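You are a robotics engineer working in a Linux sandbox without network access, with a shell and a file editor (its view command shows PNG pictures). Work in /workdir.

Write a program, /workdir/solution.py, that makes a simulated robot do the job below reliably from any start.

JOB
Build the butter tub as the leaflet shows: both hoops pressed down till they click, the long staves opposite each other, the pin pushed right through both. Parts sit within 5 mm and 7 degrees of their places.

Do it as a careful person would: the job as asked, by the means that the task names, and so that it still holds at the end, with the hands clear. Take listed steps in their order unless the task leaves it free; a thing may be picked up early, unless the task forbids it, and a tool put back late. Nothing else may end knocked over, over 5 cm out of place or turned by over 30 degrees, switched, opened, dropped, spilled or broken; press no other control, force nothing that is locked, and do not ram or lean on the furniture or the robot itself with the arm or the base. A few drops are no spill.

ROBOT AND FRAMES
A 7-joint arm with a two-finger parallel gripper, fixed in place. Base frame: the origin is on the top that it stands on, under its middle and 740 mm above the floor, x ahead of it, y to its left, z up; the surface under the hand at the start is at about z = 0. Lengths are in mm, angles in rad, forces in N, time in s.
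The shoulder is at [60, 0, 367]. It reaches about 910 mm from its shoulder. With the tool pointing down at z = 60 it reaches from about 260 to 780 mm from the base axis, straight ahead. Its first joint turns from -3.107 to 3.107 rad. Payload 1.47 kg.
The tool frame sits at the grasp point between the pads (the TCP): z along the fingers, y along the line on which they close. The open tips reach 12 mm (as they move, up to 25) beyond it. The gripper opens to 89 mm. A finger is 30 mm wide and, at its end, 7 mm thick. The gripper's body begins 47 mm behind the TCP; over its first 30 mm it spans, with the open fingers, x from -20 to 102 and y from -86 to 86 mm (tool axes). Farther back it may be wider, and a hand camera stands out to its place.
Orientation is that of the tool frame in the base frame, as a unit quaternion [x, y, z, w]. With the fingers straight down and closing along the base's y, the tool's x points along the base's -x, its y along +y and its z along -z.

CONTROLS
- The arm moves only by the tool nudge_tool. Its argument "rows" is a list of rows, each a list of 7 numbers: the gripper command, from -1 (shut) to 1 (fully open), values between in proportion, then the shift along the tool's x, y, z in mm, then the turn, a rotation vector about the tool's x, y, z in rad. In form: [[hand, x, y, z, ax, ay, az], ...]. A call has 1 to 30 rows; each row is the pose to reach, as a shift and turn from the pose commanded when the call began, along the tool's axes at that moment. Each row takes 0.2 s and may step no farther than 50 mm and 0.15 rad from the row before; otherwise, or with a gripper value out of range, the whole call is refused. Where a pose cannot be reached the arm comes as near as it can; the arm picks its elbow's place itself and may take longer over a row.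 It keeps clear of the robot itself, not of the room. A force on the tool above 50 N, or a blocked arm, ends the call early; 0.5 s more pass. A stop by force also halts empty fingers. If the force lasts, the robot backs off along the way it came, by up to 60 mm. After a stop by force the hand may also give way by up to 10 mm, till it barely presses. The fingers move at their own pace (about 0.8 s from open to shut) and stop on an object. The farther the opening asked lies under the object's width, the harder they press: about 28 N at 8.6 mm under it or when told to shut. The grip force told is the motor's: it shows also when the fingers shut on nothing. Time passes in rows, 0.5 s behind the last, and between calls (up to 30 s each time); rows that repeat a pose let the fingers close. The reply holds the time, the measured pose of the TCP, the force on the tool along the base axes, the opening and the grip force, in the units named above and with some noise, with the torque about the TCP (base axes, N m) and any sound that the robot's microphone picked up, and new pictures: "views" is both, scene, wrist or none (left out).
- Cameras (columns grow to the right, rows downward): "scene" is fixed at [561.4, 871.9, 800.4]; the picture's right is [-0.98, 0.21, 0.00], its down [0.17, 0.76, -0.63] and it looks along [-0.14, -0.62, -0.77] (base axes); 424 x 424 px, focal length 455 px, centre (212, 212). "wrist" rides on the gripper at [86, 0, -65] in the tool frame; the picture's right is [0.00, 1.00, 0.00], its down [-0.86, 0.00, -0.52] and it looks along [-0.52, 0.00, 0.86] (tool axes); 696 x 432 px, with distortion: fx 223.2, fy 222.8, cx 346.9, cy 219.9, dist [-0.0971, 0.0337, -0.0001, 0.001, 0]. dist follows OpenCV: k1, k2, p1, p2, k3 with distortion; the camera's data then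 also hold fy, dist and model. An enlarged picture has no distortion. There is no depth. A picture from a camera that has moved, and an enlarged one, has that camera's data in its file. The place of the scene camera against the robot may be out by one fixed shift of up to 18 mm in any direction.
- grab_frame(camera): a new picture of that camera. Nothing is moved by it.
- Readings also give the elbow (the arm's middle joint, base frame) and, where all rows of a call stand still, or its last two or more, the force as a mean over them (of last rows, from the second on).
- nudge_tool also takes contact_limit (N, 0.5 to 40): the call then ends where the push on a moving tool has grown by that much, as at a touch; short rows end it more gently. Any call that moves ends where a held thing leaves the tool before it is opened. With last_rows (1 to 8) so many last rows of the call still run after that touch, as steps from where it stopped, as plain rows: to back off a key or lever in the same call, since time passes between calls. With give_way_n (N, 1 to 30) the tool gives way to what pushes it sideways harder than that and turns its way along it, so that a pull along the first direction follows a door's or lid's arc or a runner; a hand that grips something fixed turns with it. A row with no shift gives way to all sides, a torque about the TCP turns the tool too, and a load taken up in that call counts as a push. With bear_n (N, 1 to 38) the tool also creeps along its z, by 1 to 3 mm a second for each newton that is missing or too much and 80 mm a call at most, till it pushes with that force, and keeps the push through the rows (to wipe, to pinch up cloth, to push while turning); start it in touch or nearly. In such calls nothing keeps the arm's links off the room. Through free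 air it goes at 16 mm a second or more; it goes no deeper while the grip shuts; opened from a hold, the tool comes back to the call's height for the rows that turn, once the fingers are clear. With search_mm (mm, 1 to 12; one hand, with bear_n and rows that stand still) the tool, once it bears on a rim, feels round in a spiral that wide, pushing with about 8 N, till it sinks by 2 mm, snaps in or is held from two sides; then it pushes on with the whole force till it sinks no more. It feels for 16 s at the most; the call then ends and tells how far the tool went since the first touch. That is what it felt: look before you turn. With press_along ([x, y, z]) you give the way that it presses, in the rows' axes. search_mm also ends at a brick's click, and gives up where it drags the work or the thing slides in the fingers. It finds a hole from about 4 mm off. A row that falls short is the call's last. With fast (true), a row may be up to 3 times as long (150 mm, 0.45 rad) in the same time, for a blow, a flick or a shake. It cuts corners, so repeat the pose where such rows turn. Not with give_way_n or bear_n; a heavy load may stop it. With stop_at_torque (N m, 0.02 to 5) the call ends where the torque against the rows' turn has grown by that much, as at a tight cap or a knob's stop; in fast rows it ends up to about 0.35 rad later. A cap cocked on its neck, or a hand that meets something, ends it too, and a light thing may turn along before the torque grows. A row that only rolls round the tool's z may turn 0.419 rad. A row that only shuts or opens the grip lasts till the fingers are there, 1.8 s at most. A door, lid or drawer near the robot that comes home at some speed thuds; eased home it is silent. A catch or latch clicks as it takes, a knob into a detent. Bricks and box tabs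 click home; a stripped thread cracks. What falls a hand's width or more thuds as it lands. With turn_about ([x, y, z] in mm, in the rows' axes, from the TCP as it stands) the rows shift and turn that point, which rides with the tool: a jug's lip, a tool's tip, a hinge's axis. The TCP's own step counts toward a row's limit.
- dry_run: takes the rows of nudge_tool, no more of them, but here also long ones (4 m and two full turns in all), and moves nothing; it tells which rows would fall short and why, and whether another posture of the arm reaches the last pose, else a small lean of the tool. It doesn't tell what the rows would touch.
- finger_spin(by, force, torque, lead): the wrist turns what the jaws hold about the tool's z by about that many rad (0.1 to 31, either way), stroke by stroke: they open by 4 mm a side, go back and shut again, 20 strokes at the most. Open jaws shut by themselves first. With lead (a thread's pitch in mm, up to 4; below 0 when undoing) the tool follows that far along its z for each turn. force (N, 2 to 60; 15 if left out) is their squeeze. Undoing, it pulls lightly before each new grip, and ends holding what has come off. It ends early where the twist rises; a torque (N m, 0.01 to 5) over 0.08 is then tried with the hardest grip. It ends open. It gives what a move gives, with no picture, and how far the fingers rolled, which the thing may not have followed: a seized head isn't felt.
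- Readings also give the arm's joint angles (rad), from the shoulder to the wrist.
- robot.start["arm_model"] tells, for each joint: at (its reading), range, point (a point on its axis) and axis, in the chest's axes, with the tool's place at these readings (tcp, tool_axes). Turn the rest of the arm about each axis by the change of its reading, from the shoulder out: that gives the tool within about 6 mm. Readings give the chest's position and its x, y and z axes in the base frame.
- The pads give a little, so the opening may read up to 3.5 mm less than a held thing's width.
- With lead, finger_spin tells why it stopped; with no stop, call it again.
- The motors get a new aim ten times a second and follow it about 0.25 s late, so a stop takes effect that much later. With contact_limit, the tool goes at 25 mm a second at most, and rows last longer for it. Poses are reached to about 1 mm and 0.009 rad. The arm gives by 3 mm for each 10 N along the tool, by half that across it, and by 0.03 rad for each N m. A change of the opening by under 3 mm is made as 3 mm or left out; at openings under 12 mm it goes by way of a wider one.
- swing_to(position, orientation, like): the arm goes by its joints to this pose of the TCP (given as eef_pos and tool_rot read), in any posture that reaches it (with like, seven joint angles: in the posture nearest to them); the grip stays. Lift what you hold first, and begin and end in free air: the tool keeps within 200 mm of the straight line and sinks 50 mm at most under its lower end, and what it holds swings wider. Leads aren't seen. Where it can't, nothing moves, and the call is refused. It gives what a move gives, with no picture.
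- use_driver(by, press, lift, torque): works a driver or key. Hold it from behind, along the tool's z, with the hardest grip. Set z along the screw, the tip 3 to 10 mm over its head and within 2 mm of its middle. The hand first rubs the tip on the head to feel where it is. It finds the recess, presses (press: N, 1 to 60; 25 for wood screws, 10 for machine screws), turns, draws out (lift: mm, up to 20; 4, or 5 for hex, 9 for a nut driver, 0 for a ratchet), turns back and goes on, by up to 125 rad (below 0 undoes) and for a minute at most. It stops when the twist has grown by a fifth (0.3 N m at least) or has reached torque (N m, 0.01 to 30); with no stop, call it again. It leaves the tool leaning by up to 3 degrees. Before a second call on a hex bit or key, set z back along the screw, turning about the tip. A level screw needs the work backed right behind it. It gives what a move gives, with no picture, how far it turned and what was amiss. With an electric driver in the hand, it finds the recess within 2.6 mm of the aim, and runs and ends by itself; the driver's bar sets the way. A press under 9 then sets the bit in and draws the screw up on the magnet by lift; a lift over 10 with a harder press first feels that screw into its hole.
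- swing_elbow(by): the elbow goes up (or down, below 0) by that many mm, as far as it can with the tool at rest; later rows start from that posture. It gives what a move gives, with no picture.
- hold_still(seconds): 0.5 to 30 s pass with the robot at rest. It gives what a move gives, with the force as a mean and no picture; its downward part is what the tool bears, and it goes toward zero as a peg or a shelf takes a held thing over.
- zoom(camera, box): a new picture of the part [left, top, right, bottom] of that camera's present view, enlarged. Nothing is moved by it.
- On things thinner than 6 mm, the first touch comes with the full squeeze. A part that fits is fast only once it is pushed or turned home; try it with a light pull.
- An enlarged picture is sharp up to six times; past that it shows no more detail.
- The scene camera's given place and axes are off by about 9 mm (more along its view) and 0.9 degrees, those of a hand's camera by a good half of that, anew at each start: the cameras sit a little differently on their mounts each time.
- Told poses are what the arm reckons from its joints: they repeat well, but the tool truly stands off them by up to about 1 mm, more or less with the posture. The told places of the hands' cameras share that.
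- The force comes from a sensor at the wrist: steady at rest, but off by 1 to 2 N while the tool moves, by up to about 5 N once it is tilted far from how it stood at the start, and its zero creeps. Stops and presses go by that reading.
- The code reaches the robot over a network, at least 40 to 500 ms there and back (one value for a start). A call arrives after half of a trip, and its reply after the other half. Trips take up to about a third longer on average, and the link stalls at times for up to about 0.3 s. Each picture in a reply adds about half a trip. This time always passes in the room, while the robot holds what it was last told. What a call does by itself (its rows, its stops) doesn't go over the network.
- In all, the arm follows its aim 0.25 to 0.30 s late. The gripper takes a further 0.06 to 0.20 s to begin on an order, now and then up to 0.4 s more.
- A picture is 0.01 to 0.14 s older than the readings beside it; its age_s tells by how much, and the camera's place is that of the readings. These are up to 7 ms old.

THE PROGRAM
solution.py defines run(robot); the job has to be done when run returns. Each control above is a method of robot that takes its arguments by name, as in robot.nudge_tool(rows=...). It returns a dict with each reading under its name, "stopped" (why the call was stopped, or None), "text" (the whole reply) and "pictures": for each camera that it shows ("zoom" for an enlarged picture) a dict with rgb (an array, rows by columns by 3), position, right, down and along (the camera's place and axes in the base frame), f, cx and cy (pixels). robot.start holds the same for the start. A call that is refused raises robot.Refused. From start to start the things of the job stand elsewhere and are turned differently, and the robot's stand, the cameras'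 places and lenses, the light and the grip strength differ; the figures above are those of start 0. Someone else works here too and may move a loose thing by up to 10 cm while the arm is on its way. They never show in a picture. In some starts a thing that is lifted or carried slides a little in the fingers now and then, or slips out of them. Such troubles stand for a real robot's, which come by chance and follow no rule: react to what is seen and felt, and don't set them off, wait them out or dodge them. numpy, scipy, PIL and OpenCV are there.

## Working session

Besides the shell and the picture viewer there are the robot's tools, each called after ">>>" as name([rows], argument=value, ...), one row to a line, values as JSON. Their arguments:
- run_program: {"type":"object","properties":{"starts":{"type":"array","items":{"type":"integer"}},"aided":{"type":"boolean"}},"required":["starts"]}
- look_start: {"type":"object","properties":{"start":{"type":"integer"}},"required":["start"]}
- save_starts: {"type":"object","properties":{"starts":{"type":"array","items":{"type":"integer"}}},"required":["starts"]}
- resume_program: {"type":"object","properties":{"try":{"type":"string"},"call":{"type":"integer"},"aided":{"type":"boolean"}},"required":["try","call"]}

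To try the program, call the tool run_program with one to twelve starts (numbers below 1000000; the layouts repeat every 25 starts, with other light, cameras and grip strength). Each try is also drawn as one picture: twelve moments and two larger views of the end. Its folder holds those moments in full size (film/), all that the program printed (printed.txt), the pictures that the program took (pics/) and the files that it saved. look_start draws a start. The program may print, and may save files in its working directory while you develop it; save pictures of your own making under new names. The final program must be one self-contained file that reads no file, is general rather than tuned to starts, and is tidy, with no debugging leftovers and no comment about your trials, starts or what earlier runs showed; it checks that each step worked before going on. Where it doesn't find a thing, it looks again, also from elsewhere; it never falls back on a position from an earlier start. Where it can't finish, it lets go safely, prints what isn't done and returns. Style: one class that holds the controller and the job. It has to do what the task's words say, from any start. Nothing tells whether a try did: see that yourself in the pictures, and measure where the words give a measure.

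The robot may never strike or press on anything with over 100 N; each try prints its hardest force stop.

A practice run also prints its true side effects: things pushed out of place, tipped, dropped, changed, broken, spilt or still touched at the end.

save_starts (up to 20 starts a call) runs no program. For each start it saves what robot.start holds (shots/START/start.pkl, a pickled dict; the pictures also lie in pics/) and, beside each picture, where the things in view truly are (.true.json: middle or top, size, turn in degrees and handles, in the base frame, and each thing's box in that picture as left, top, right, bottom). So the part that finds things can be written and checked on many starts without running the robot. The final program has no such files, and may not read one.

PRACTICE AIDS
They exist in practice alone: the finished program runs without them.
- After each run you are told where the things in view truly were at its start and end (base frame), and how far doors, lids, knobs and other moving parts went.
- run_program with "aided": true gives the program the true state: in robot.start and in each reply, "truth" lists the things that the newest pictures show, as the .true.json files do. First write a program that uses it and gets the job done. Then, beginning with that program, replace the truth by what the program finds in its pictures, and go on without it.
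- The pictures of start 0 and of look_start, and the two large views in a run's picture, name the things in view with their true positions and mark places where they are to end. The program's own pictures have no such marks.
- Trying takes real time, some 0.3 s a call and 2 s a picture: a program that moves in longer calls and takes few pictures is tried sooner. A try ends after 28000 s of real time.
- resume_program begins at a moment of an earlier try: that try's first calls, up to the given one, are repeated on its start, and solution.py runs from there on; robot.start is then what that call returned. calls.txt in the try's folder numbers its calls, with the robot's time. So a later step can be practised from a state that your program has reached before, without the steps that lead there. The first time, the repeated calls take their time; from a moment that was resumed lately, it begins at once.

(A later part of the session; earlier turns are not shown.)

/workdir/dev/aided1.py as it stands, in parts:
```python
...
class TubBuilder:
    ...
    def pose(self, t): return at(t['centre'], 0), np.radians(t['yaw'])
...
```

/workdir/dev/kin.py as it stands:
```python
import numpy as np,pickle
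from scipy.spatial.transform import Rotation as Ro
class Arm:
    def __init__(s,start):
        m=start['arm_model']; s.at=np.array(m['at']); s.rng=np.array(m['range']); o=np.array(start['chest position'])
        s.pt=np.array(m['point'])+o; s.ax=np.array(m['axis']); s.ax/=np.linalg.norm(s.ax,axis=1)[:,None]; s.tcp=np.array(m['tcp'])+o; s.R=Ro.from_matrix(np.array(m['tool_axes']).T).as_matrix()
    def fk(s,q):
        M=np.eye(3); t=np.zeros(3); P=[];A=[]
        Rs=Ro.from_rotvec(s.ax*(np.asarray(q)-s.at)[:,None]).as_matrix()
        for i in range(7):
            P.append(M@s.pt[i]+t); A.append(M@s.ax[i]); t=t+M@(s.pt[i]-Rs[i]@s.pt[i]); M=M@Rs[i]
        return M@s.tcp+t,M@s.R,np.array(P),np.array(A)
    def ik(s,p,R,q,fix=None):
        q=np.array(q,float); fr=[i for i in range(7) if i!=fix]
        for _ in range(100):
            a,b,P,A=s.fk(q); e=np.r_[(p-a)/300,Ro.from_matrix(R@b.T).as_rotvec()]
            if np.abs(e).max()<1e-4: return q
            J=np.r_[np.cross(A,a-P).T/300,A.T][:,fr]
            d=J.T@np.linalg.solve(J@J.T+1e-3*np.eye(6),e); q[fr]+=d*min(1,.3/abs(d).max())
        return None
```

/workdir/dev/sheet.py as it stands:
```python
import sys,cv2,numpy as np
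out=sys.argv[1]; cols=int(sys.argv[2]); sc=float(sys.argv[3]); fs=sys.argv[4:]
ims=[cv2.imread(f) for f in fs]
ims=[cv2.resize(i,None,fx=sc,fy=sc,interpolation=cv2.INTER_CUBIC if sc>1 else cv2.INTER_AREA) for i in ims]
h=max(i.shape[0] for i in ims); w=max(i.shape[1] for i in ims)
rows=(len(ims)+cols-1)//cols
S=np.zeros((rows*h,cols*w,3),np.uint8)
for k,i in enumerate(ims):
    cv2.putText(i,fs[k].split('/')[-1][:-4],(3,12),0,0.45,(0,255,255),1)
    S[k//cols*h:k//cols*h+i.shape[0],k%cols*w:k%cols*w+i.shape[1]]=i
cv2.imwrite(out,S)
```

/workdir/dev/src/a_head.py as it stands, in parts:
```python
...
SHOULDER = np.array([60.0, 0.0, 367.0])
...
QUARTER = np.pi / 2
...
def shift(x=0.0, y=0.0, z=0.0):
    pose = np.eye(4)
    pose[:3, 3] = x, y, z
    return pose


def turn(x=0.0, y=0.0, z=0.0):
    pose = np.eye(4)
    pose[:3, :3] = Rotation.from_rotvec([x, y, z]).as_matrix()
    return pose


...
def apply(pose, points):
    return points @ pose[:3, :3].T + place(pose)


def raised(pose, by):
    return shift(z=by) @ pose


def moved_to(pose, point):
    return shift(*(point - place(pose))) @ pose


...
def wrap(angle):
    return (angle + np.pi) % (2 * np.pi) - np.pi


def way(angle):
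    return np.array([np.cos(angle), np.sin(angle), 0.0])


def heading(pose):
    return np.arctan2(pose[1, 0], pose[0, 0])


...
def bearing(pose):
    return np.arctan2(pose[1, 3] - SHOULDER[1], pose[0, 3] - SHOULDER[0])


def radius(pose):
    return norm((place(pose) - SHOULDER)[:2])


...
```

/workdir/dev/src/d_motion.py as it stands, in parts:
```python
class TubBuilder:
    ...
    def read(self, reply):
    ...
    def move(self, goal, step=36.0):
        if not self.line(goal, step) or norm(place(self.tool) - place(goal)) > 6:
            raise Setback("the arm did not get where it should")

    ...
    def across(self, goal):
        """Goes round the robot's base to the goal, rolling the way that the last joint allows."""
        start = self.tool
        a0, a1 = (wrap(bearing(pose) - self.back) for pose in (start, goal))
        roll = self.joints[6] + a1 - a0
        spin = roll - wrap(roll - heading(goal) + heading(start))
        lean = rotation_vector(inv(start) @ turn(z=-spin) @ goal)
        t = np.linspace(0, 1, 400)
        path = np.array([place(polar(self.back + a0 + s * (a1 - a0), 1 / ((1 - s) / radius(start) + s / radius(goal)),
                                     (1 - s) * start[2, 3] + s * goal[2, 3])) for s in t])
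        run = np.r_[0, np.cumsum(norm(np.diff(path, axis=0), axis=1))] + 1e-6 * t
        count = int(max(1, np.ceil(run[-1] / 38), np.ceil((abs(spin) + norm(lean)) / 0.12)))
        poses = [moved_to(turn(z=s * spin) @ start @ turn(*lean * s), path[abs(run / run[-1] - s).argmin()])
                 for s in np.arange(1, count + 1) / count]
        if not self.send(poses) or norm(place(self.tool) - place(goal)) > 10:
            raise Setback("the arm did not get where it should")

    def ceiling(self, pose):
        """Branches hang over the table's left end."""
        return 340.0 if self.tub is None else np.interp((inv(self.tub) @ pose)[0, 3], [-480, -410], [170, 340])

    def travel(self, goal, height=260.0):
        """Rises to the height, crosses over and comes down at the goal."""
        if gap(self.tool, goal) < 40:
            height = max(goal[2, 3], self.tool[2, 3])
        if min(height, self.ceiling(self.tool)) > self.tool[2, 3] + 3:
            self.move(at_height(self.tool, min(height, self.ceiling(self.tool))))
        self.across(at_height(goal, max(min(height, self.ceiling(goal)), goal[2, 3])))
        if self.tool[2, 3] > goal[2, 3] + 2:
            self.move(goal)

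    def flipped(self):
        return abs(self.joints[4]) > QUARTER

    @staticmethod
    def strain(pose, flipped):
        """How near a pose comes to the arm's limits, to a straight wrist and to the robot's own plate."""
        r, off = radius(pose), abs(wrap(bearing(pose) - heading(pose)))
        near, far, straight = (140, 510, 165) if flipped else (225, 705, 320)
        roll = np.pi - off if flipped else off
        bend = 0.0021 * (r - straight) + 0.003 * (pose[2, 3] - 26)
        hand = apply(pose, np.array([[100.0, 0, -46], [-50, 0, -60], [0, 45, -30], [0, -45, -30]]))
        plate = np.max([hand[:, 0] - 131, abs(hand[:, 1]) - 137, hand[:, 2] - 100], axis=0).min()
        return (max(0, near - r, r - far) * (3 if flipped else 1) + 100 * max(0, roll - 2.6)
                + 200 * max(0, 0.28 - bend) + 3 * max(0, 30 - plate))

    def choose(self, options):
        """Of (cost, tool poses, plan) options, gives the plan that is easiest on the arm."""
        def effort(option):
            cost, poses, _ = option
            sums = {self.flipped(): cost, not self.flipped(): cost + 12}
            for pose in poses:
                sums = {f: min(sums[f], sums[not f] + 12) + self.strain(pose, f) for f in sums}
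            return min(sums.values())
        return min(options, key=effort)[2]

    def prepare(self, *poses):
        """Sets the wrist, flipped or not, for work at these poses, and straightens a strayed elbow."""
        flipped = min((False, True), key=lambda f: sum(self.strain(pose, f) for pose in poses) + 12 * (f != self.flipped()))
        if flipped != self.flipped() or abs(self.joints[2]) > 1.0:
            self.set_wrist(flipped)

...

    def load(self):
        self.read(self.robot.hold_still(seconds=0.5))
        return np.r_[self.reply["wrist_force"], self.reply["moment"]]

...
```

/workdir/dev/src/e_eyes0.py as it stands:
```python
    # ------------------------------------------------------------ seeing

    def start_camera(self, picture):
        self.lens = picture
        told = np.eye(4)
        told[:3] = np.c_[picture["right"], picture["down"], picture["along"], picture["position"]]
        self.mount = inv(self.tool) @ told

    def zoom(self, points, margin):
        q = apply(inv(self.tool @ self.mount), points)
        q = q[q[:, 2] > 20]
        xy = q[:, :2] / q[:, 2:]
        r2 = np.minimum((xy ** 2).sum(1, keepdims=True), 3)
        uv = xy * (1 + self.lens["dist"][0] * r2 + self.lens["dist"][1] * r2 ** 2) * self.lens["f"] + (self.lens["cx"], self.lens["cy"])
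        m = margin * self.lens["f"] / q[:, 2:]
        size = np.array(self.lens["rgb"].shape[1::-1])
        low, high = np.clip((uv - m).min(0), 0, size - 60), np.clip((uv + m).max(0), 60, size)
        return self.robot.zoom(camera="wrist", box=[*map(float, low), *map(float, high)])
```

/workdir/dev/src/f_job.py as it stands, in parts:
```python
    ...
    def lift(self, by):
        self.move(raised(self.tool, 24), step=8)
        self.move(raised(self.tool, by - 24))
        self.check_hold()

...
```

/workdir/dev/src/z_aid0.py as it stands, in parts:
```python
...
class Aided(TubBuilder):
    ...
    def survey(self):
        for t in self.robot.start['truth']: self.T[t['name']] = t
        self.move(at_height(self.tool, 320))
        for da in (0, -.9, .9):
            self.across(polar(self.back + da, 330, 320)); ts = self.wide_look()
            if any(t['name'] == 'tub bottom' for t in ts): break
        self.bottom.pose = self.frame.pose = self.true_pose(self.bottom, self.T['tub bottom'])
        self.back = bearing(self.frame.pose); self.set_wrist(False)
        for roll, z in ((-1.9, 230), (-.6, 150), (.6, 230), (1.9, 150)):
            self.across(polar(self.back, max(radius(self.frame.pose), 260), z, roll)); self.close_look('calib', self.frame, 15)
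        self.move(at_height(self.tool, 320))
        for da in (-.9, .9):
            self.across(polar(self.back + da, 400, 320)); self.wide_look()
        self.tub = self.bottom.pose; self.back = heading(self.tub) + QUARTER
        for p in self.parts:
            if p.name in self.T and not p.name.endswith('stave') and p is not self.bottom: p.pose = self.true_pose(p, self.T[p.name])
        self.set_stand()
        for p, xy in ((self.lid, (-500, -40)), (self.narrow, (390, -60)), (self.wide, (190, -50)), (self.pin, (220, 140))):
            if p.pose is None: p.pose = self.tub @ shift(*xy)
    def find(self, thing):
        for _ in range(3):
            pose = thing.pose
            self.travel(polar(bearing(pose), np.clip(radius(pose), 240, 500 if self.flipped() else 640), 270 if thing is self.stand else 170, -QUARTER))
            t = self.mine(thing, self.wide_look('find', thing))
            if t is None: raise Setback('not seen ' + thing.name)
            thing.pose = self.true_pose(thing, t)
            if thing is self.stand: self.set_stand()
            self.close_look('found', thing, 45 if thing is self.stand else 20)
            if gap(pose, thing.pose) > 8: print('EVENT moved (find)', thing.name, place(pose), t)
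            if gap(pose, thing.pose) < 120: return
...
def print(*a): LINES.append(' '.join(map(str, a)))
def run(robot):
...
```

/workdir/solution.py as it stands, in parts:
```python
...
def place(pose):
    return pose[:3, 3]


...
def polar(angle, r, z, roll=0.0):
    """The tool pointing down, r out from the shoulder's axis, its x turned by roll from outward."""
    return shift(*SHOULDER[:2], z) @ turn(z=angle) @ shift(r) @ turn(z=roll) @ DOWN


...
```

View /workdir/dev/o.png

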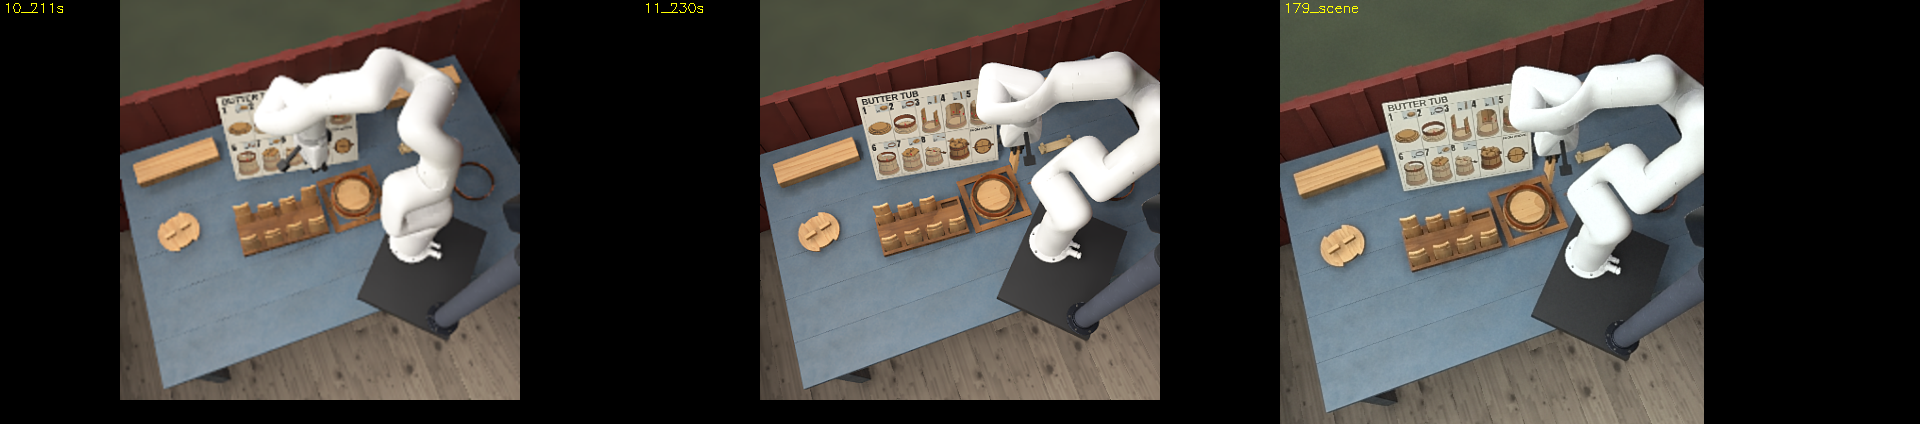

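```bash
cd /workdir/dev/src && python - <<'E'
s=open('d_motion.py').read()
a=s.index('    @staticmethod\n    def strain'); b=s.index('    def choose')
s=s[:a]+'''    @staticmethod
    def strain(pose, flipped):
        """How near a pose comes to the arm's limits and to the robot's own body."""
        r, z, off = radius(pose), pose[2, 3], abs(wrap(bearing(pose) - heading(pose)))
        if flipped:
            reach = max(0, np.interp(z, [30, 100], [215, 140]) - r, 3 * (r - 510)) + 6
        else:
            reach = max(0, 2 * (np.interp(z, [60, 100], [290, 235]) - r), r - 705)
        roll = max(0, (np.pi - off if flipped else off) - 2.4)
        hand = apply(pose, np.array([[100.0, 0, -46], [-50, 0, -60], [0, 45, -30], [0, -45, -30]]))
        return (reach + 40 * roll + 600 * max(0, roll - 0.5) + 2 * max(0, least_radius(off) - r)
                + 3 * max(0, 30 - plate_gap(hand).min()))

'''+s[b:]
s=s.replace("if flipped != self.flipped() or abs(self.joints[2]) > 1.0:","if flipped != self.flipped() or not flipped and abs(self.joints[4]) > 0.8:")
a=s.index('        t = np.linspace(0, 1, 400)'); b=s.index('        run = np.r_')
s=s[:a]+'''        t = np.linspace(0, 1, 400)
        r = 1 / ((1 - t) / radius(start) + t / radius(goal))
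        least = least_radius(bearing(start) - heading(start) + t * (a1 - a0 - spin))
        r = np.maximum(r, least - max(0, least[0] - r[0], least[-1] - r[-1]))
        a = self.back + a0 + t * (a1 - a0)
        path = np.c_[SHOULDER[0] + r * np.cos(a), r * np.sin(a), (1 - t) * start[2, 3] + t * goal[2, 3]]
'''+s[b:]
s=s.replace('''        count = int(max(1, np.ceil(run[-1] / 38), np.ceil((abs(spin) + norm(lean)) / 0.12)))
        poses = [moved_to(turn(z=s * spin) @ start @ turn(*lean * s), path[abs(run / run[-1] - s).argmin()])
                 for s in np.arange(1, count + 1) / count]
''','''        stops = np.searchsorted(run, np.linspace(0, run[-1], int(np.ceil(run[-1])) + 1)[1:] - 1e-9)
        poses = [moved_to(turn(z=t[k] * spin) @ start @ turn(*lean * t[k]), path[k]) for k in stops]
''').replace("run = np.r_[0, np.cumsum(norm(np.diff(path, axis=0), axis=1))] + 1e-6 * t","rows = np.maximum(norm(np.diff(path, axis=0), axis=1) / 38, max(abs(spin) + norm(lean), 0.01) / 0.12 / len(t))\n        run = np.r_[0, np.cumsum(rows)]")
open('d_motion.py','w').write(s)
s=open('a_head.py').read()
s+='''
def least_radius(off):
    """How far out the tool must stay, turned this far from outward, for its camera to clear the shoulder."""
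    return np.sqrt(180 ** 2 - (100 * np.sin(off)) ** 2) - 100 * np.cos(off)


def plate_gap(points):
    """How far points keep off the robot's plate, which overhangs the table."""
    return np.max([points[:, 0] - 131, abs(points[:, 1]) - 137, points[:, 2] - 100], axis=0)

'''
open('a_head.py','w').write(s)
s=open('f_job.py').read()
s=s.replace('''        self.move(raised(self.tool, 24), step=8)
        self.move(raised(self.tool, by - 24))
''','''        self.move(raised(self.tool, 26), step=8)
        outline, out = apply(self.holding.pose, self.holding.edges[:, :3]), way(bearing(self.holding.pose))
        clear = next(d for d in range(0, 400, 5) if plate_gap(outline * (1, 1, 0) + d * out).min() > 12)
        if clear:
            self.move(shift(*clear * out) @ self.tool, step=15)
        self.move(raised(self.tool, by - 26))
''')
open('f_job.py','w').write(s)
E
cat a_head.py b_shapes.py d_motion.py e_eyes0.py f_job.py z_aid0.py > ../../solution.py && cd ../.. && python -c "import solution" && python - <<'E'
import json,numpy as np,glob
for k in range(25):
    T={}
    for c in('scene','wrist'):
        for t in json.load(open(f'shots/{k}/pics/000_{c}.true.json'))['things']: T[t['name']]=t
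    r=lambda n: round(np.hypot(T[n]['centre'][0]-60,T[n]['centre'][1])) if n in T else '-'
    print(k,[r(n) for n in('tub bottom','wide hoop','narrow hoop','locking pin','tub lid','stave stand')],end='; ')
E
```

```text
0 [258, 183, 269, 314, 723, 509]; 1 [311, 219, 201, 347, 709, 559]; 2 [329, 231, 247, 435, 779, 571]; 3 [244, 240, 344, 393, 725, '-']; 4 [225, 176, 261, 403, 686, 434]; 5 [244, 224, 319, 378, 668, '-']; 6 [295, 201, 268, 353, 742, 477]; 7 [244, 234, 329, 404, 603, 485]; 8 ['-', 249, '-', 396, 636, 376]; 9 [270, 391, 584, 626, 395, '-']; 10 [221, 287, 480, 477, 538, '-']; 11 [319, 240, 332, '-', 634, 520]; 12 [244, '-', 337, 375, 625, 373]; 13 [247, 153, 285, 310, 631, 451]; 14 [266, 209, 303, 347, 719, '-']; 15 [311, 167, 251, 322, 800, 594]; 16 [266, 221, 327, 469, 786, '-']; 17 [295, 219, 273, 464, 759, '-']; 18 [244, 246, 310, 372, 668, '-']; 19 [270, 396, 576, 572, '-', 267]; 20 [295, 176, 287, 329, 744, '-']; 21 [244, 222, '-', 400, 621, 450]; 22 ['-', 206, 377, 468, 704, 450]; 23 [221, 295, 497, 430, 535, 264]; 24 ['-', 618, 801, 796, 260, '-']; 
```

>>> run_program(starts=[28,29], aided=true)

```text
start 28: the program ran to its end; ended at 50 s after 26 calls; force stops 0; side effects: none; picture: runs/042_start28/film.png
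truly, at the start (base frame, mm): long stave middle [559.0, 129.0, 77.0], turned -138.0 degrees; short stave middle [499.0, 195.0, 58.0], turned -138.0 degrees; short stave middle [447.0, 149.0, 58.0], turned -138.0 degrees; short stave middle [395.0, 102.0, 58.0], turned -138.0 degrees; long stave middle [403.0, -12.0, 77.0], turned -138.0 degrees; short stave middle [342.0, 55.0, 58.0], turned -138.0 degrees; short stave middle [507.0, 82.0, 58.0], turned -138.0 degrees; short stave middle [455.0, 35.0, 58.0], turned -138.0 degrees; tub lid middle [740.0, 252.0, 17.0], turned -28.0 degrees; locking pin middle [166.0, -378.0, 22.0], turned -135.0 degrees; wide hoop middle [135.0, -228.0, 14.0], turned -148.0 degrees; narrow hoop middle [-54.0, -325.0, 10.0], turned -125.0 degrees; tub leaflet middle [553.0, -191.0, 133.0], turned -144.0 degrees; stave stand middle [450.0, 92.0, 11.0], turned -138.0 degrees; tub bottom middle [283.0, -99.0, 15.0], turned -135.0 degrees
truly, at the end (base frame, mm): long stave middle [559.0, 129.0, 77.0], turned -138.0 degrees; short stave middle [499.0, 195.0, 58.0], turned -138.0 degrees; short stave middle [447.0, 149.0, 58.0], turned -138.0 degrees; short stave middle [395.0, 102.0, 58.0], turned -138.0 degrees; long stave middle [403.0, -12.0, 77.0], turned -138.0 degrees; short stave middle [342.0, 55.0, 58.0], turned -138.0 degrees; short stave middle [507.0, 82.0, 58.0], turned -138.0 degrees; short stave middle [455.0, 35.0, 58.0], turned -138.0 degrees; tub lid middle [740.0, 252.0, 17.0], turned -28.0 degrees; locking pin middle [166.0, -378.0, 22.0], turned -135.0 degrees; wide hoop middle [135.0, -228.0, 14.0], turned -148.0 degrees; narrow hoop middle [-54.0, -325.0, 10.0], turned -125.0 degrees; tub bottom middle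 [283.0, -99.0, 15.0], turned -135.0 degrees; pin rest middle [168.0, -376.0, 12.0], turned -135.0 degrees; tub leaflet middle [553.0, -191.0, 133.0], turned -144.0 degrees
['FAILED the arm did not get where it should']

start 29: the program ran to its end; ended at 398 s after 305 calls; force stops 0; side effects: bt stave2 is still touched; picture: runs/042_start29/film.png
truly, at the start (base frame, mm): long stave middle [560.0, 216.0, 77.0], turned -120.0 degrees; short stave middle [482.0, 261.0, 58.0], turned -120.0 degrees; short stave middle [447.0, 200.0, 58.0], turned -120.0 degrees; short stave middle [412.0, 139.0, 58.0], turned -120.0 degrees; long stave middle [455.0, 34.0, 77.0], turned -120.0 degrees; short stave middle [377.0, 79.0, 58.0], turned -120.0 degrees; short stave middle [525.0, 155.0, 58.0], turned -120.0 degrees; short stave middle [490.0, 94.0, 58.0], turned -120.0 degrees; tub lid middle [641.0, 364.0, 17.0], turned 6.0 degrees; locking pin middle [190.0, -381.0, 7.0], turned 49.0 degrees; wide hoop middle [147.0, -153.0, 14.0], turned -149.0 degrees; pin rest middle [212.0, -269.0, 12.0], turned -135.0 degrees; tub leaflet middle [533.0, -115.0, 133.0], turned -130.0 degrees; juniper billet middle [241.0, -523.0, 28.0], turned -137.0 degrees; tub bottom middle [283.0, -28.0, 15.0], turned -135.0 degrees
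truly, at the end (base frame, mm): long stave middle [325.0, 14.0, 85.0], turned 135.0 degrees; short stave middle [482.0, 261.0, 58.0], turned -120.0 degrees; short stave middle [292.0, -234.0, 290.0], turned 45.0 degrees; short stave middle [342.0, -29.0, 66.0], turned 89.0 degrees; long stave middle [240.0, -70.0, 85.0], turned -46.0 degrees; short stave middle [324.0, -71.0, 66.0], turned 44.0 degrees; short stave middle [525.0, 155.0, 58.0], turned -120.0 degrees; short stave middle [282.0, -87.0, 66.0], turned 0.0 degrees; tub lid middle [641.0, 364.0, 17.0], turned 6.0 degrees; locking pin middle [36.0, -332.0, 7.0], turned -135.0 degrees; wide hoop middle [283.0, -27.0, 26.0], turned -119.0 degrees; narrow hoop middle [-43.0, -240.0, 10.0], turned -156.0 degrees; pin rest middle [212.0, -269.0, 12.0], turned -135.0 degrees; tub leaflet middle [533.0, -115.0, 133.0], turned -130.0 degrees; tub bottom middle [283.0, -27.0, 15.0], turned -135.0 degrees; juniper billet middle [241.0, -523.0, 28.0], turned -137.0 degrees
['CRASH Traceback (most recent call last):\n  File "solution.py']
```

```bash
cd /workdir && for s in 28 29; do grep -v press runs/042_start$s/log.txt | grep -v '^\[{' | cut -c1-260 | tail -22; echo; done
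```

```text
  wrist False [-0.9  -0.61  0.66  2.49  0.39  1.18 -0.35] [-0.42 -0.48  0.    2.48  0.01  1.14  1.56]
   !! out of reach, approached as far as the arm can: row 1 (row 1: the arm would meet the robot's body; short by 16.0 mm and 0.105 rad) [ 196.4 -216.1  268.3] [-0.8  -0.74 -0.2   2.82 -0.15  1.05  1.49] 88.7
the arm did not get where it should
   !! out of reach, approached as far as the arm can: row 1 (row 1: the arm would meet the robot's body; short by 34.0 mm and 0.0 rad) [ 196.1 -216.1  269.4] [-0.8  -0.74 -0.2   2.82 -0.15  1.06  1.49] 88.7
FAILED the arm did not get where it should

  File "solution.py", line 558, in set_stave
    self.carry(goal @ shift(12, 0, 165), goal, 185)
    ~~~~~~~~~~^^^^^^^^^^^^^^^^^^^^^^^^^^^^^^^^^^^^^
  File "solution.py", line 445, in carry
    self.prepare(self.aim(goal))
    ~~~~~~~~~~~~^^^^^^^^^^^^^^^^
  File "solution.py", line 348, in prepare
    self.set_wrist(flipped)
    ~~~~~~~~~~~~~~^^^^^^^^^
  File "solution.py", line 707, in set_wrist
    q = self.joints; super().set_wrist(f); print('  wrist', f, q, self.joints)
                     ~~~~~~~~~~~~~~~~~^^^
  File "solution.py", line 356, in set_wrist
    self.read(self.robot.swing_to(position=place(pose).tolist(), orientation=orientation, like=like))
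              ~~~~~~~~~~~~~~~~~~~^^^^^^^^^^^^^^^^^^^^^^^^^^^^^^^^^^^^^^^^^^^^^^^^^^^^^^^^^^^^^^^^^^^
           ~~~~~~~~~~~~^^
Refused: it found no way there; nothing moved
```

```bash
cd /workdir && grep -v press runs/042_start29/log.txt | grep -E 'wrist|EVENT|!!|proud' | cut -c1-200; grep held runs/042_start29/log.txt | tail -9 | cut -c1-200; python - <<'E'
import pickle,numpy as np
np.set_printoptions(precision=2,suppress=True,linewidth=170)
d=pickle.load(open('runs/042_start28/log.pkl','rb'))
for l in d['log']: print(l['kind'],l['name'],l['tool'][:3,3],l['joints'])
E
python dev/sheet.py dev/o.png 2 1.3 $(ls runs/042_start28/pics/*scene.png | tail -1) $(ls runs/042_start29/film/*.png | tail -1)
```

```text
  wrist False [-0.51 -0.49 -0.25  2.51 -0.13  1.11  0.12] [-0.14 -0.48  0.01  2.49  0.01  1.13  1.56]
  wrist True [-0.41 -0.68 -0.82  2.99 -0.7   0.79  2.05] [-1.81  0.08  1.08  1.99  3.06 -1.12 -1.49]
     hoop proud -0.3
   !! heard: snap [283.  -28.   71.3] [-0.78  0.38  0.92  2.73  2.07 -0.35 -0.14] 0.0
EVENT slide long stave [-0.85  0.51  5.1 ] {'name': 'long stave', 'centre': [232.0, -78.0, 245.0], 'size': [51.0, 15.0, 138.0], 'yaw': -45.0, 'tilt': 0, 'foot_top_z': [176.0, 314.0]}
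     stave proud 0.2 [0.0, 0.7, 0.5]
  wrist False [-2.15  0.63  2.14  2.71  2.47 -0.92 -1.82] [-0.81 -0.48  0.02  2.49  0.01  1.14  1.56]
EVENT slide long stave [-0.39  0.1   5.9 ] {'name': 'long stave', 'centre': [560.0, 215.0, 206.0], 'size': [51.0, 15.0, 138.0], 'yaw': -120.0, 'tilt': 0, 'foot_top_z': [137.0, 276.0]}
     stave proud -0.6 [0.2, 0.1, 0.5]
     stave proud 0.0 [-0.6, 0.4, 0.8]
     stave proud -0.2 [0.4, 0.2, 1.2]
     stave proud -0.2 [0.1, -0.1, -0.1]
    self.set_wrist(flipped)
  File "solution.py", line 707, in set_wrist
    q = self.joints; super().set_wrist(f); print('  wrist', f, q, self.joints)
  File "solution.py", line 356, in set_wrist
    held short stave [ 0.52  0.18 -0.1 ] tilt 0 0.3 open 13.2 z 267 [-0.17 -0.59 -0.11  2.75 -0.07  0.98 -1.  ]
    held short stave [-0.17  0.13 -0.09] tilt 1 0.3 open 13.2 z 138 [-0.14 -0.19 -0.15  2.9  -0.07  0.43 -1.02]
    held short stave [-0.85  0.17 -0.31] tilt 0 0.2 open 13.2 z 228 [-0.42  0.05  0.64  2.3  -0.04  0.81  2.34]
    held short stave [-1.18 -0.11 -0.21] tilt 0 0.4 open 13.2 z 268 [-0.29 -0.8  -0.13  2.86 -0.11  1.07 -0.33]
    held short stave [-0.94  0.13 -0.31] tilt 0 0.1 open 13.2 z 137 [-0.29 -0.35 -0.18  3.05 -0.15  0.44 -0.33]
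    held short stave [ 0.44  0.19 -0.1 ] tilt 0 0.3 open 13.2 z 229 [ 0.27 -0.16  0.11  2.52  0.02  0.79 -0.69]
    held short stave [ 0.66 -0.1  -0.4 ] tilt 0 0.2 open 13.2 z 268 [-0.32 -0.55  0.22  2.71  0.13  0.98  1.36]
    held short stave [ 0.86  0.3  -0.5 ] tilt 0 0.4 open 13.2 z 138 [-0.36 -0.15  0.29  2.87  0.09  0.42  1.42]
    held short stave [ 0.51  0.19 -0.5 ] tilt 0 0.1 open 13.2 z 229 [ 0.24  0.02  0.24  2.32 -0.01  0.8  -0.56]
wide None [387.1 -46.2 320.6] [-0.9  -0.61  0.66  2.49  0.39  1.18 -0.35]
calib frame [ 297.7 -105.8  229.9] [-0.49 -0.63  0.08  2.89  0.05  0.88  1.86]
calib frame [ 297.3 -104.8  149.7] [-0.26 -0.35 -0.2   2.98 -0.13  0.5   0.69]
calib frame [ 297.7 -105.8  230. ] [-0.04 -0.67 -0.41  2.88 -0.31  0.92 -0.35]
calib frame [ 297.3 -105.5  150. ] [ 0.21 -0.43 -0.78  2.96 -0.57  0.57 -1.51]
wide None [ 159.9 -387.3  318.5] [-0.57 -0.28 -0.69  2.29 -0.2   1.09  0.17]
wide None [411.3 186.3 318.2] [ 0.31 -0.23  0.17  2.3   0.04  1.07 -0.03]
fail None [ 196.1 -216.1  269.4] [-0.8  -0.74 -0.2   2.82 -0.15  1.06  1.49]
```

View /workdir/dev/o.png

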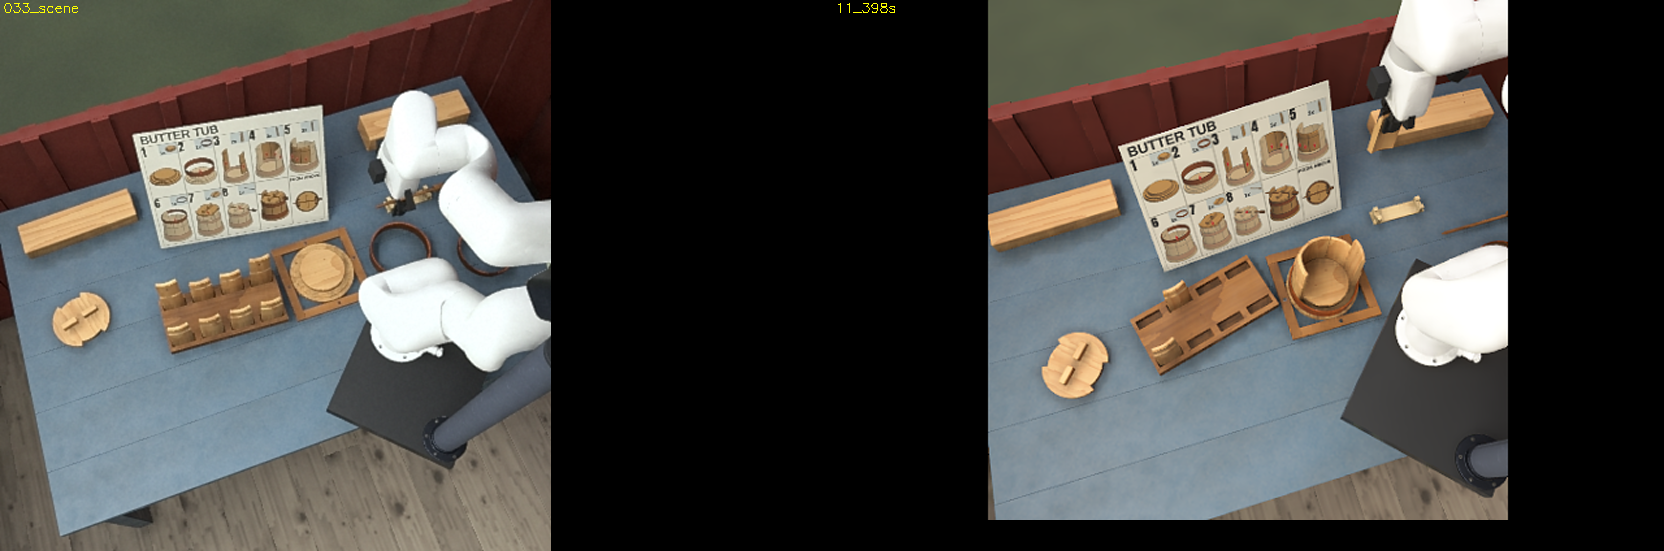

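```bash
cd /workdir && python - <<'E'
import sys; sys.path.insert(0,'dev')
import pickle,numpy as np
from kin import Arm
import solution as S
np.set_printoptions(precision=2,suppress=True,linewidth=170)
A=Arm(pickle.load(open('shots/0/start.pkl','rb')))
for r,z,tilt in ((330,330,0),(400,300,0),(400,330,.4),(420,340,.6),(450,360,.8),(480,380,1.0),(400,340,.8),(380,360,.6)):
    T=S.polar(0,r,z,-np.pi/2); T=S.moved_to(S.turn(y=-tilt)@T,S.place(T))
    qn=A.ik(T[:3,3],T[:3,:3],[0,-.3,0,2.4,0,.5,1.57],fix=2)
    out=[]
    for q5 in (2.9,2.44):
        qf=A.ik(T[:3,3],T[:3,:3],[-.3,.1,.3,2.1,q5,-.9,-1.2],fix=4)
        if qf is None or qn is None: out.append(None); continue
        P=np.array([A.fk(qn+s*(qf-qn))[0] for s in np.linspace(0,1,21)])-T[:3,3]
        out.append((qf,round(np.linalg.norm(P,axis=1).max()),P.min(0).round(),P.max(0).round()))
    print(r,z,tilt,qn); [print('     ',*o) for o in out if o]
E
```

```text
330 330 0 [ 0.   -0.48  0.    2.49 -0.    1.14  1.57]
      [-1.31  0.22  1.48  1.99  2.9  -1.14 -1.3 ] 259 [  -0. -102.  -15.] [240.  62.  97.]
      [-1.26  0.7   1.79  2.05  2.44 -1.34 -0.79] 249 [ -0. -16. -48.] [242.  95.   4.]
400 300 0 [ 0.   -0.2   0.    2.33 -0.    1.01  1.57]
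      [-0.52  0.35  0.67  1.75  2.9  -1.12 -1.34] 261 [  -0. -109.   -4.] [224.  55. 128.]
      [-0.93  0.68  1.39  1.8   2.44 -1.28 -0.92] 241 [ -0. -39. -20.] [232.  85.  57.]
400 330 0.4 [ 0.   -0.5   0.    2.65 -0.    0.6   1.57]
      [-2.03  0.15  2.15  2.09  2.9  -0.74 -1.33] 151 [  -0. -100.  -23.] [131.   7.  45.]
      [-1.58  0.43  1.93  2.14  2.44 -0.86 -0.87] 139 [ -0. -41. -30.] [139.  23.  13.]
420 340 0.6 [ 0.   -0.52  0.    2.75 -0.    0.32  1.57]
      [ 0.5  -0.19 -0.4   2.2   2.9  -0.53 -1.32] 137 [  0. -92.  -0.] [76.  3. 90.]
      [-2.    0.33  2.29  2.25  2.44 -0.62 -0.85] 107 [ -0. -51. -58.] [84.  0.  4.]
450 360 0.8 [ 0.   -0.46  0.    2.78 -0.    0.03  1.57]
      [ 0.2  -0.24 -0.12  2.26  2.9  -0.33 -1.31] 109 [ -0. -96.  -0.] [34. -0. 54.]
      [-2.55  0.28  2.77  2.31  2.44 -0.37 -0.81] 122 [ -0. -67. -99.] [36. -0.  0.]
480 380 1.0 [ 0.   -0.34  0.    2.78  0.   -0.3   1.57]
      [-0.07 -0.27  0.12  2.32  2.9  -0.1  -1.28] 111 [ -20. -111.  -16.] [ 8. -0. 18.]
      [-3.39  0.3   3.52  2.38  2.44 -0.07 -0.71] 165 [ -19.  -88. -142.] [ 7. -0.  0.]
400 340 0.8 [ 0.   -0.65  0.    2.96 -0.    0.03  1.57]
      [ 0.11 -0.39 -0.03  2.46  2.9  -0.29 -1.29] 103 [ -0. -92.  -0.] [31.  0. 50.]
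      [-2.8   0.41  3.03  2.51  2.44 -0.32 -0.76] 171 [  -6.  -85. -156.] [16. -0.  0.]
380 360 0.6 [ 0.   -0.74  0.    2.82 -0.    0.47  1.57]
      [ 0.35 -0.34 -0.24  2.28  2.9  -0.6  -1.31] 155 [ -0. -90.  -0.] [ 87.  11. 113.]
      [-2.19  0.46  2.53  2.34  2.44 -0.71 -0.83] 145 [  -0.  -40. -107.] [96. -0.  0.]
```

```bash
cd /workdir && python - <<'E'
import sys; sys.path.insert(0,'dev')
import pickle,numpy as np
from kin import Arm
import solution as S
np.set_printoptions(precision=2,suppress=True,linewidth=170)
A=Arm(pickle.load(open('shots/0/start.pkl','rb')))
for r,z,tilt in ((450,400,.6),(480,400,.6),(480,390,.55),(460,380,.5),(500,400,.7)):
    T=S.polar(0,r,z,-np.pi/2); T=S.moved_to(S.turn(y=-tilt)@T,S.place(T))
    qn=A.ik(T[:3,3],T[:3,:3],[0,-.3,0,2.4,0,.5,1.57],fix=2)
    print(r,z,tilt,qn)
    for q5 in (2.9,2.6,-2.6):
        s=np.sign(q5)
        qf=A.ik(T[:3,3],T[:3,:3],[-1.5*s,.3,1.6*s,2.1,q5,-.9,-1.57+.5*s],fix=4)
        F=[A.fk(qn+s*(qf-qn))[:2] for s in np.linspace(0,1,21)]
        P=np.array([f[0] for f in F])-T[:3,3]; Q=np.array([f[0]+f[1][:,2]*145 for f in F])
        print('    ',qf,round(np.linalg.norm(P,axis=1).max()),P.min(0).round(),P.max(0).round(),'foot',Q[:,2].min().round(),Q[:,0].max().round()-60)
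E
```

```text
450 400 0.6 [ 0.   -0.49  0.    2.54 -0.    0.49  1.57]
     [-2.25  0.15  2.37  1.95  2.9  -0.71 -1.34] 135 [ -0. -95. -31.] [115.   7.  39.] foot 260.0 686.0
     [-1.82  0.28  2.09  1.98  2.6  -0.77 -1.06] 127 [ -0. -58. -26.] [123.  18.  29.] foot 267.0 694.0
     [ 1.82  0.28 -2.09  1.98 -2.6  -0.77 -2.08] 127 [ -0. -18. -26.] [123.  58.  29.] foot 267.0 694.0
480 400 0.6 [ 0.   -0.38  0.    2.45 -0.    0.47  1.57]
     [-1.52  0.11  1.64  1.84  2.9  -0.72 -1.35] 148 [ -0. -95.  -5.] [104.   9.  90.] foot 280.0 713.0
     [-1.46  0.26  1.73  1.87  2.6  -0.77 -1.09] 132 [ -0. -61.  -7.] [116.  20.  62.] foot 279.0 724.0
     [ 1.46  0.26 -1.73  1.87 -2.6  -0.77 -2.05] 132 [ -0. -20.  -8.] [116.  61.  62.] foot 279.0 724.0
480 390 0.55 [ 0.   -0.35  0.    2.43 -0.    0.51  1.57]
     [-1.17  0.13  1.29  1.81  2.9  -0.76 -1.36] 165 [ -0. -97.  -1.] [110.  12. 109.] foot 266.0 721.0
     [-1.3   0.28  1.58  1.83  2.6  -0.81 -1.1 ] 145 [ -0. -62.  -4.] [124.  25.  75.] foot 266.0 732.0
     [ 1.3   0.28 -1.58  1.83 -2.6  -0.81 -2.05] 145 [ -0. -25.  -4.] [124.  62.  75.] foot 266.0 732.0
460 380 0.5 [ 0.   -0.39  0.    2.46 -0.    0.57  1.57]
     [-1.36  0.13  1.49  1.85  2.9  -0.79 -1.35] 167 [ -0. -97.  -3.] [122.  16. 101.] foot 253.0 711.0
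     [-1.38  0.3   1.67  1.88  2.6  -0.84 -1.08] 150 [ -0. -61.  -7.] [135.  28.  67.] foot 252.0 720.0
     [ 1.38  0.3  -1.67  1.88 -2.6  -0.85 -2.06] 150 [ -0. -28.  -7.] [135.  61.  67.] foot 252.0 720.0
500 400 0.7 [ 0.   -0.33  0.    2.48 -0.    0.3   1.57]
     [-1.67  0.09  1.77  1.88  2.9  -0.59 -1.35] 123 [ -0. -95.  -8.] [77.  0. 68.] foot 285.0 704.0
     [-1.54  0.21  1.77  1.91  2.6  -0.63 -1.08] 106 [ -0. -64.  -9.] [88.  5. 48.] foot 286.0 713.0
     [ 1.54  0.21 -1.77  1.91 -2.6  -0.63 -2.06] 106 [-0. -5. -9.] [88. 64. 48.] foot 286.0 713.0
```

```bash
cd /workdir/dev/src && python - <<'E'
s=open('d_motion.py').read()
a=s.index('    def ceiling'); b=s.index('    def travel')
s=s[:a]+'''    def ceiling(self, pose):
        """How high the tool may go there: the arm has its limits, and branches hang over the table's left end."""
        own = np.interp(radius(pose), *(([500, 545], [340, 240]) if self.wrist() else ([215, 280], [150, 340])))
        return own if self.tub is None else min(own, np.interp((inv(self.tub) @ pose)[0, 3], [-480, -410], [170, 340]))

'''+s[b:]
a=s.index('    def flipped'); b=s.index('    def load')
s=s[:a]+'''    def wrist(self):
        """0 with the wrist as usual; 1 or -1 with it flipped, which suits work near the base, and the
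        elbow out to the right or to the left."""
        return int(np.sign(self.joints[4])) if abs(self.joints[4]) > QUARTER else 0

    @staticmethod
    def strain(pose, wrist):
        """How near a pose comes to the arm's limits and to the robot's own body."""
        r, z, off = radius(pose), pose[2, 3], abs(wrap(bearing(pose) - heading(pose)))
        if wrist:
            first_joint = bearing(pose) - wrist * np.interp(r, [200, 480], [2.1, 1.1])
            reach = max(0, np.interp(z, [30, 100], [215, 140]) - r, 3 * (r - 520)) + 100 * max(0, abs(first_joint) - 2.4) + 6
        else:
            elbow_near_pole = -1.5 < bearing(pose) < 0
            reach = max(0, 2 * ((290 if z < 100 or elbow_near_pole else 250) - r), r - 705)
        roll = max(0, (np.pi - off if wrist else off) - 2.4)
        hand = apply(pose, np.array([[100.0, 0, -46], [-50, 0, -60], [0, 45, -30], [0, -45, -30]]))
        return (reach + 40 * roll + 600 * max(0, roll - 0.5) + 2 * max(0, least_radius(off) - r)
                + 3 * max(0, 30 - plate_gap(hand).min()))

    def choose(self, options):
        """Of (cost, tool poses, plan) options, gives the plan that is easiest on the arm."""
        def effort(option):
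            cost, poses, _ = option
            sums = {self.wrist(): cost}
            for pose in poses:
                sums = {new: min(total + 14 * abs(new - old) for old, total in sums.items()) + self.strain(pose, new)
                        for new in (0, 1, -1)}
            return min(sums.values())
        return min(options, key=effort)[2]

    def prepare(self, *poses):
        """Sets the wrist for work at these poses, and straightens a strayed arm."""
        now = self.wrist()
        best = min((0, 1, -1), key=lambda new: sum(self.strain(pose, new) + 0.5 * abs(bearing(pose) - new) for pose in poses)
                   + 14 * abs(new - now))
        if best * now < 0:
            self.set_wrist(0)
        if best != now or not now and abs(self.joints[4]) > 0.8:
            self.set_wrist(best)

    def set_wrist(self, wrist):
        """Swings the arm into the posture, high over the table's back with the tool leant outward."""
        angle = float(wrap(self.back))
        upright = polar(angle, 500, 420, -QUARTER)
        pose = upright @ turn(x=0.7)
        self.travel(pose, 270)
        like = [angle, -0.33, 0, 2.45, 0, 0.3, 1.57]
        if wrist:
            like = [angle - 1.5 * wrist, 0.22, 1.75 * wrist, 1.88, 2.6 * wrist, -0.63, 0.5 * wrist - 1.57]
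        orientation = Rotation.from_matrix(pose[:3, :3]).as_quat().tolist()
        self.read(self.robot.swing_to(position=place(pose).tolist(), orientation=orientation, like=like))
        self.move(polar(angle, 380, 340, -QUARTER))

'''+s[b:]
s=s.replace("        r = np.maximum(r, least","        least = least if self.wrist() else np.maximum(least, 285)\n        r = np.maximum(r, least")
open('d_motion.py','w').write(s)
s=open('z_aid0.py').read()
s=s.replace("self.set_wrist(False)","self.set_wrist(0)").replace("max(radius(self.frame.pose), 260)","max(radius(self.frame.pose), 300)").replace("np.clip(radius(pose), 240, 500 if self.flipped() else 640)","np.clip(radius(pose), *((240, 500) if self.wrist() else (300, 640)))")
s=s.replace("            self.travel(polar(bearing(pose), np.clip","            self.prepare(polar(bearing(pose), np.clip(radius(pose), 300, 640), 170, -QUARTER))\n            self.travel(polar(bearing(pose), np.clip")
open('z_aid0.py','w').write(s)
E
cat a_head.py b_shapes.py d_motion.py e_eyes0.py f_job.py z_aid0.py > ../../solution.py && cd ../.. && python -c "
import solution as S,numpy as np
print((S.polar(0,500,420,-S.QUARTER)@S.turn(x=.7)).round(2))"
```

```text
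[[  0.    -0.76   0.64 560.  ]
 [ -1.    -0.     0.     0.  ]
 [  0.    -0.64  -0.76 420.  ]
 [  0.     0.     0.     1.  ]]
```

>>> run_program(starts=[28,29,33], aided=true)

```text
start 28: the program ran to its end; ended at 108 s after 68 calls; force stops 0; side effects: bt pin is still touched; picture: runs/043_start28/film.png
truly, at the start (base frame, mm): long stave middle [559.0, 129.0, 77.0], turned -138.0 degrees; short stave middle [499.0, 195.0, 58.0], turned -138.0 degrees; short stave middle [447.0, 149.0, 58.0], turned -138.0 degrees; short stave middle [395.0, 102.0, 58.0], turned -138.0 degrees; long stave middle [403.0, -12.0, 77.0], turned -138.0 degrees; short stave middle [342.0, 55.0, 58.0], turned -138.0 degrees; short stave middle [507.0, 82.0, 58.0], turned -138.0 degrees; short stave middle [455.0, 35.0, 58.0], turned -138.0 degrees; tub lid middle [740.0, 252.0, 17.0], turned -28.0 degrees; locking pin middle [166.0, -378.0, 22.0], turned -135.0 degrees; wide hoop middle [135.0, -228.0, 14.0], turned -148.0 degrees; narrow hoop middle [-54.0, -325.0, 10.0], turned -125.0 degrees; tub leaflet middle [553.0, -191.0, 133.0], turned -144.0 degrees; stave stand middle [450.0, 92.0, 11.0], turned -138.0 degrees; tub bottom middle [283.0, -99.0, 15.0], turned -135.0 degrees
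truly, at the end (base frame, mm): long stave middle [559.0, 129.0, 77.0], turned -138.0 degrees; short stave middle [499.0, 195.0, 58.0], turned -138.0 degrees; short stave middle [447.0, 149.0, 58.0], turned -138.0 degrees; short stave middle [395.0, 102.0, 58.0], turned -138.0 degrees; long stave middle [403.0, -12.0, 77.0], turned -138.0 degrees; short stave middle [342.0, 55.0, 58.0], turned -138.0 degrees; short stave middle [507.0, 82.0, 58.0], turned -138.0 degrees; short stave middle [455.0, 35.0, 58.0], turned -138.0 degrees; tub lid middle [740.0, 252.0, 17.0], turned -28.0 degrees; locking pin middle [412.0, -374.0, 406.0], turned -135.0 degrees; wide hoop middle [284.0, -99.0, 27.0], turned -119.0 degrees; narrow hoop middle [-54.0, -325.0, 10.0], turned -125.0 degrees; tub leaflet middle [553.0, -191.0, 133.0], turned -144.0 degrees
['CRASH Traceback (most recent call last):\n  File "solution.py']

start 29: the program ran to its end; ended at 278 s after 213 calls; force stops 0; side effects: bt stave5 is still touched; picture: runs/043_start29/film.png
truly, at the start (base frame, mm): long stave middle [560.0, 216.0, 77.0], turned -120.0 degrees; short stave middle [482.0, 261.0, 58.0], turned -120.0 degrees; short stave middle [447.0, 200.0, 58.0], turned -120.0 degrees; short stave middle [412.0, 139.0, 58.0], turned -120.0 degrees; long stave middle [455.0, 34.0, 77.0], turned -120.0 degrees; short stave middle [377.0, 79.0, 58.0], turned -120.0 degrees; short stave middle [525.0, 155.0, 58.0], turned -120.0 degrees; short stave middle [490.0, 94.0, 58.0], turned -120.0 degrees; tub lid middle [641.0, 364.0, 17.0], turned 6.0 degrees; locking pin middle [190.0, -381.0, 7.0], turned 49.0 degrees; wide hoop middle [147.0, -153.0, 14.0], turned -149.0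 degrees; pin rest middle [212.0, -269.0, 12.0], turned -135.0 degrees; tub leaflet middle [533.0, -115.0, 133.0], turned -130.0 degrees; juniper billet middle [241.0, -523.0, 28.0], turned -137.0 degrees; tub bottom middle [283.0, -28.0, 15.0], turned -135.0 degrees
truly, at the end (base frame, mm): long stave middle [326.0, 14.0, 85.0], turned 135.0 degrees; short stave middle [482.0, 261.0, 58.0], turned -120.0 degrees; short stave middle [447.0, 200.0, 58.0], turned -120.0 degrees; short stave middle [412.0, 139.0, 58.0], turned -120.0 degrees; long stave middle [240.0, -70.0, 85.0], turned -46.0 degrees; short stave middle [433.0, -372.0, 389.0], turned -135.0 degrees; short stave middle [525.0, 155.0, 58.0], turned -120.0 degrees; short stave middle [490.0, 94.0, 58.0], turned -120.0 degrees; tub lid middle [641.0, 364.0, 17.0], turned 6.0 degrees; locking pin middle [35.0, -332.0, 6.0], turned -135.0 degrees; wide hoop middle [283.0, -28.0, 26.0], turned -120.0 degrees; narrow hoop middle [-43.0, -240.0, 10.0], turned -156.0 degrees; tub leaflet middle [533.0, -115.0, 133.0], turned -130.0 degrees
['CRASH Traceback (most recent call last):\n  File "solution.py']

start 33: the program ran to its end; ended at 92 s after 72 calls; force stops 0; side effects: bt pin is still touched; picture: runs/043_start33/film.png
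truly, at the start (base frame, mm): long stave middle [516.0, 169.0, 77.0], turned -150.0 degrees; short stave middle [471.0, 247.0, 58.0], turned -150.0 degrees; short stave middle [411.0, 212.0, 58.0], turned -150.0 degrees; short stave middle [350.0, 177.0, 58.0], turned -150.0 degrees; long stave middle [334.0, 65.0, 77.0], turned -150.0 degrees; short stave middle [289.0, 143.0, 58.0], turned -150.0 degrees; short stave middle [455.0, 134.0, 58.0], turned -150.0 degrees; short stave middle [394.0, 99.0, 58.0], turned -150.0 degrees; tub lid middle [679.0, 145.0, 17.0], turned 45.0 degrees; locking pin middle [231.0, -357.0, 22.0], turned -112.0 degrees; wide hoop middle [143.0, -235.0, 14.0], turned -130.0 degrees; tub leaflet middle [522.0, -183.0, 133.0], turned -143.0 degrees; tub bottom middle [283.0, -99.0, 15.0], turned -135.0 degrees; pin rest middle [232.0, -354.0, 12.0], turned -112.0 degrees
truly, at the end (base frame, mm): long stave middle [516.0, 169.0, 77.0], turned -150.0 degrees; short stave middle [471.0, 247.0, 58.0], turned -150.0 degrees; short stave middle [411.0, 212.0, 58.0], turned -150.0 degrees; short stave middle [350.0, 177.0, 58.0], turned -150.0 degrees; long stave middle [334.0, 65.0, 77.0], turned -150.0 degrees; short stave middle [289.0, 143.0, 58.0], turned -150.0 degrees; short stave middle [455.0, 134.0, 58.0], turned -150.0 degrees; short stave middle [394.0, 99.0, 58.0], turned -150.0 degrees; tub lid middle [679.0, 145.0, 17.0], turned 45.0 degrees; locking pin middle [412.0, -372.0, 406.0], turned -135.0 degrees; wide hoop middle [283.0, -98.0, 27.0], turned -101.0 degrees; narrow hoop middle [-44.0, -295.0, 10.0], turned -129.0 degrees; tub leaflet middle [522.0, -183.0, 133.0], turned -143.0 degrees
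['CRASH Traceback (most recent call last):\n  File "solution.py']
```

```bash
cd /workdir && for s in 28 29 33; do grep -E '^  wrist|EVENT|!!|proud|Refused' runs/043_start$s/log.txt | cut -c1-200; echo; done
```

```text
  wrist 0 [-0.9  -0.61  0.66  2.49  0.39  1.18 -0.35] [-0.43 -0.32  0.02  2.32  0.01  1.13  1.57]
     hoop proud -0.0
Refused: it found no way there; nothing moved

  wrist 0 [-0.51 -0.49 -0.25  2.51 -0.13  1.11  0.11] [-0.16 -0.31  0.04  2.32  0.    1.13  1.57]
  wrist -1 [-0.74 -0.28 -0.34  2.83 -0.17  0.58  1.7 ] [ 0.22  0.5  -1.39  1.8  -2.62 -1.28 -2.09]
     hoop proud -0.7
   !! heard: snap [283.8 -29.1  71.2] [ 0.42  0.35 -0.8   2.71 -2.18 -0.31 -2.58] 0.0
     stave proud -0.4 [0.0, -0.3, 0.5]
  wrist 0 [ 2.03  0.31 -2.54  2.65 -2.89 -0.75 -3.07] [-0.85 -0.31  0.06  2.32  0.02  1.13  1.56]
EVENT slide long stave [-1.2  -0.9   5.71] {'name': 'long stave', 'centre': [326.0, 15.0, 110.0], 'size': [51.0, 15.0, 138.0], 'yaw': 135.0, 'tilt': 0, 'foot_top_z': [41.0, 179.0]}
     stave proud 0.3 [0.2, 0.2, -0.4]
Refused: it found no way there; nothing moved

  wrist 0 [-0.36 -0.48 -0.17  2.51 -0.09  1.11  0.07] [-0.44 -0.31  0.02  2.32  0.    1.13  1.57]
     hoop proud -0.2
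Refused: it found no way there; nothing moved
```

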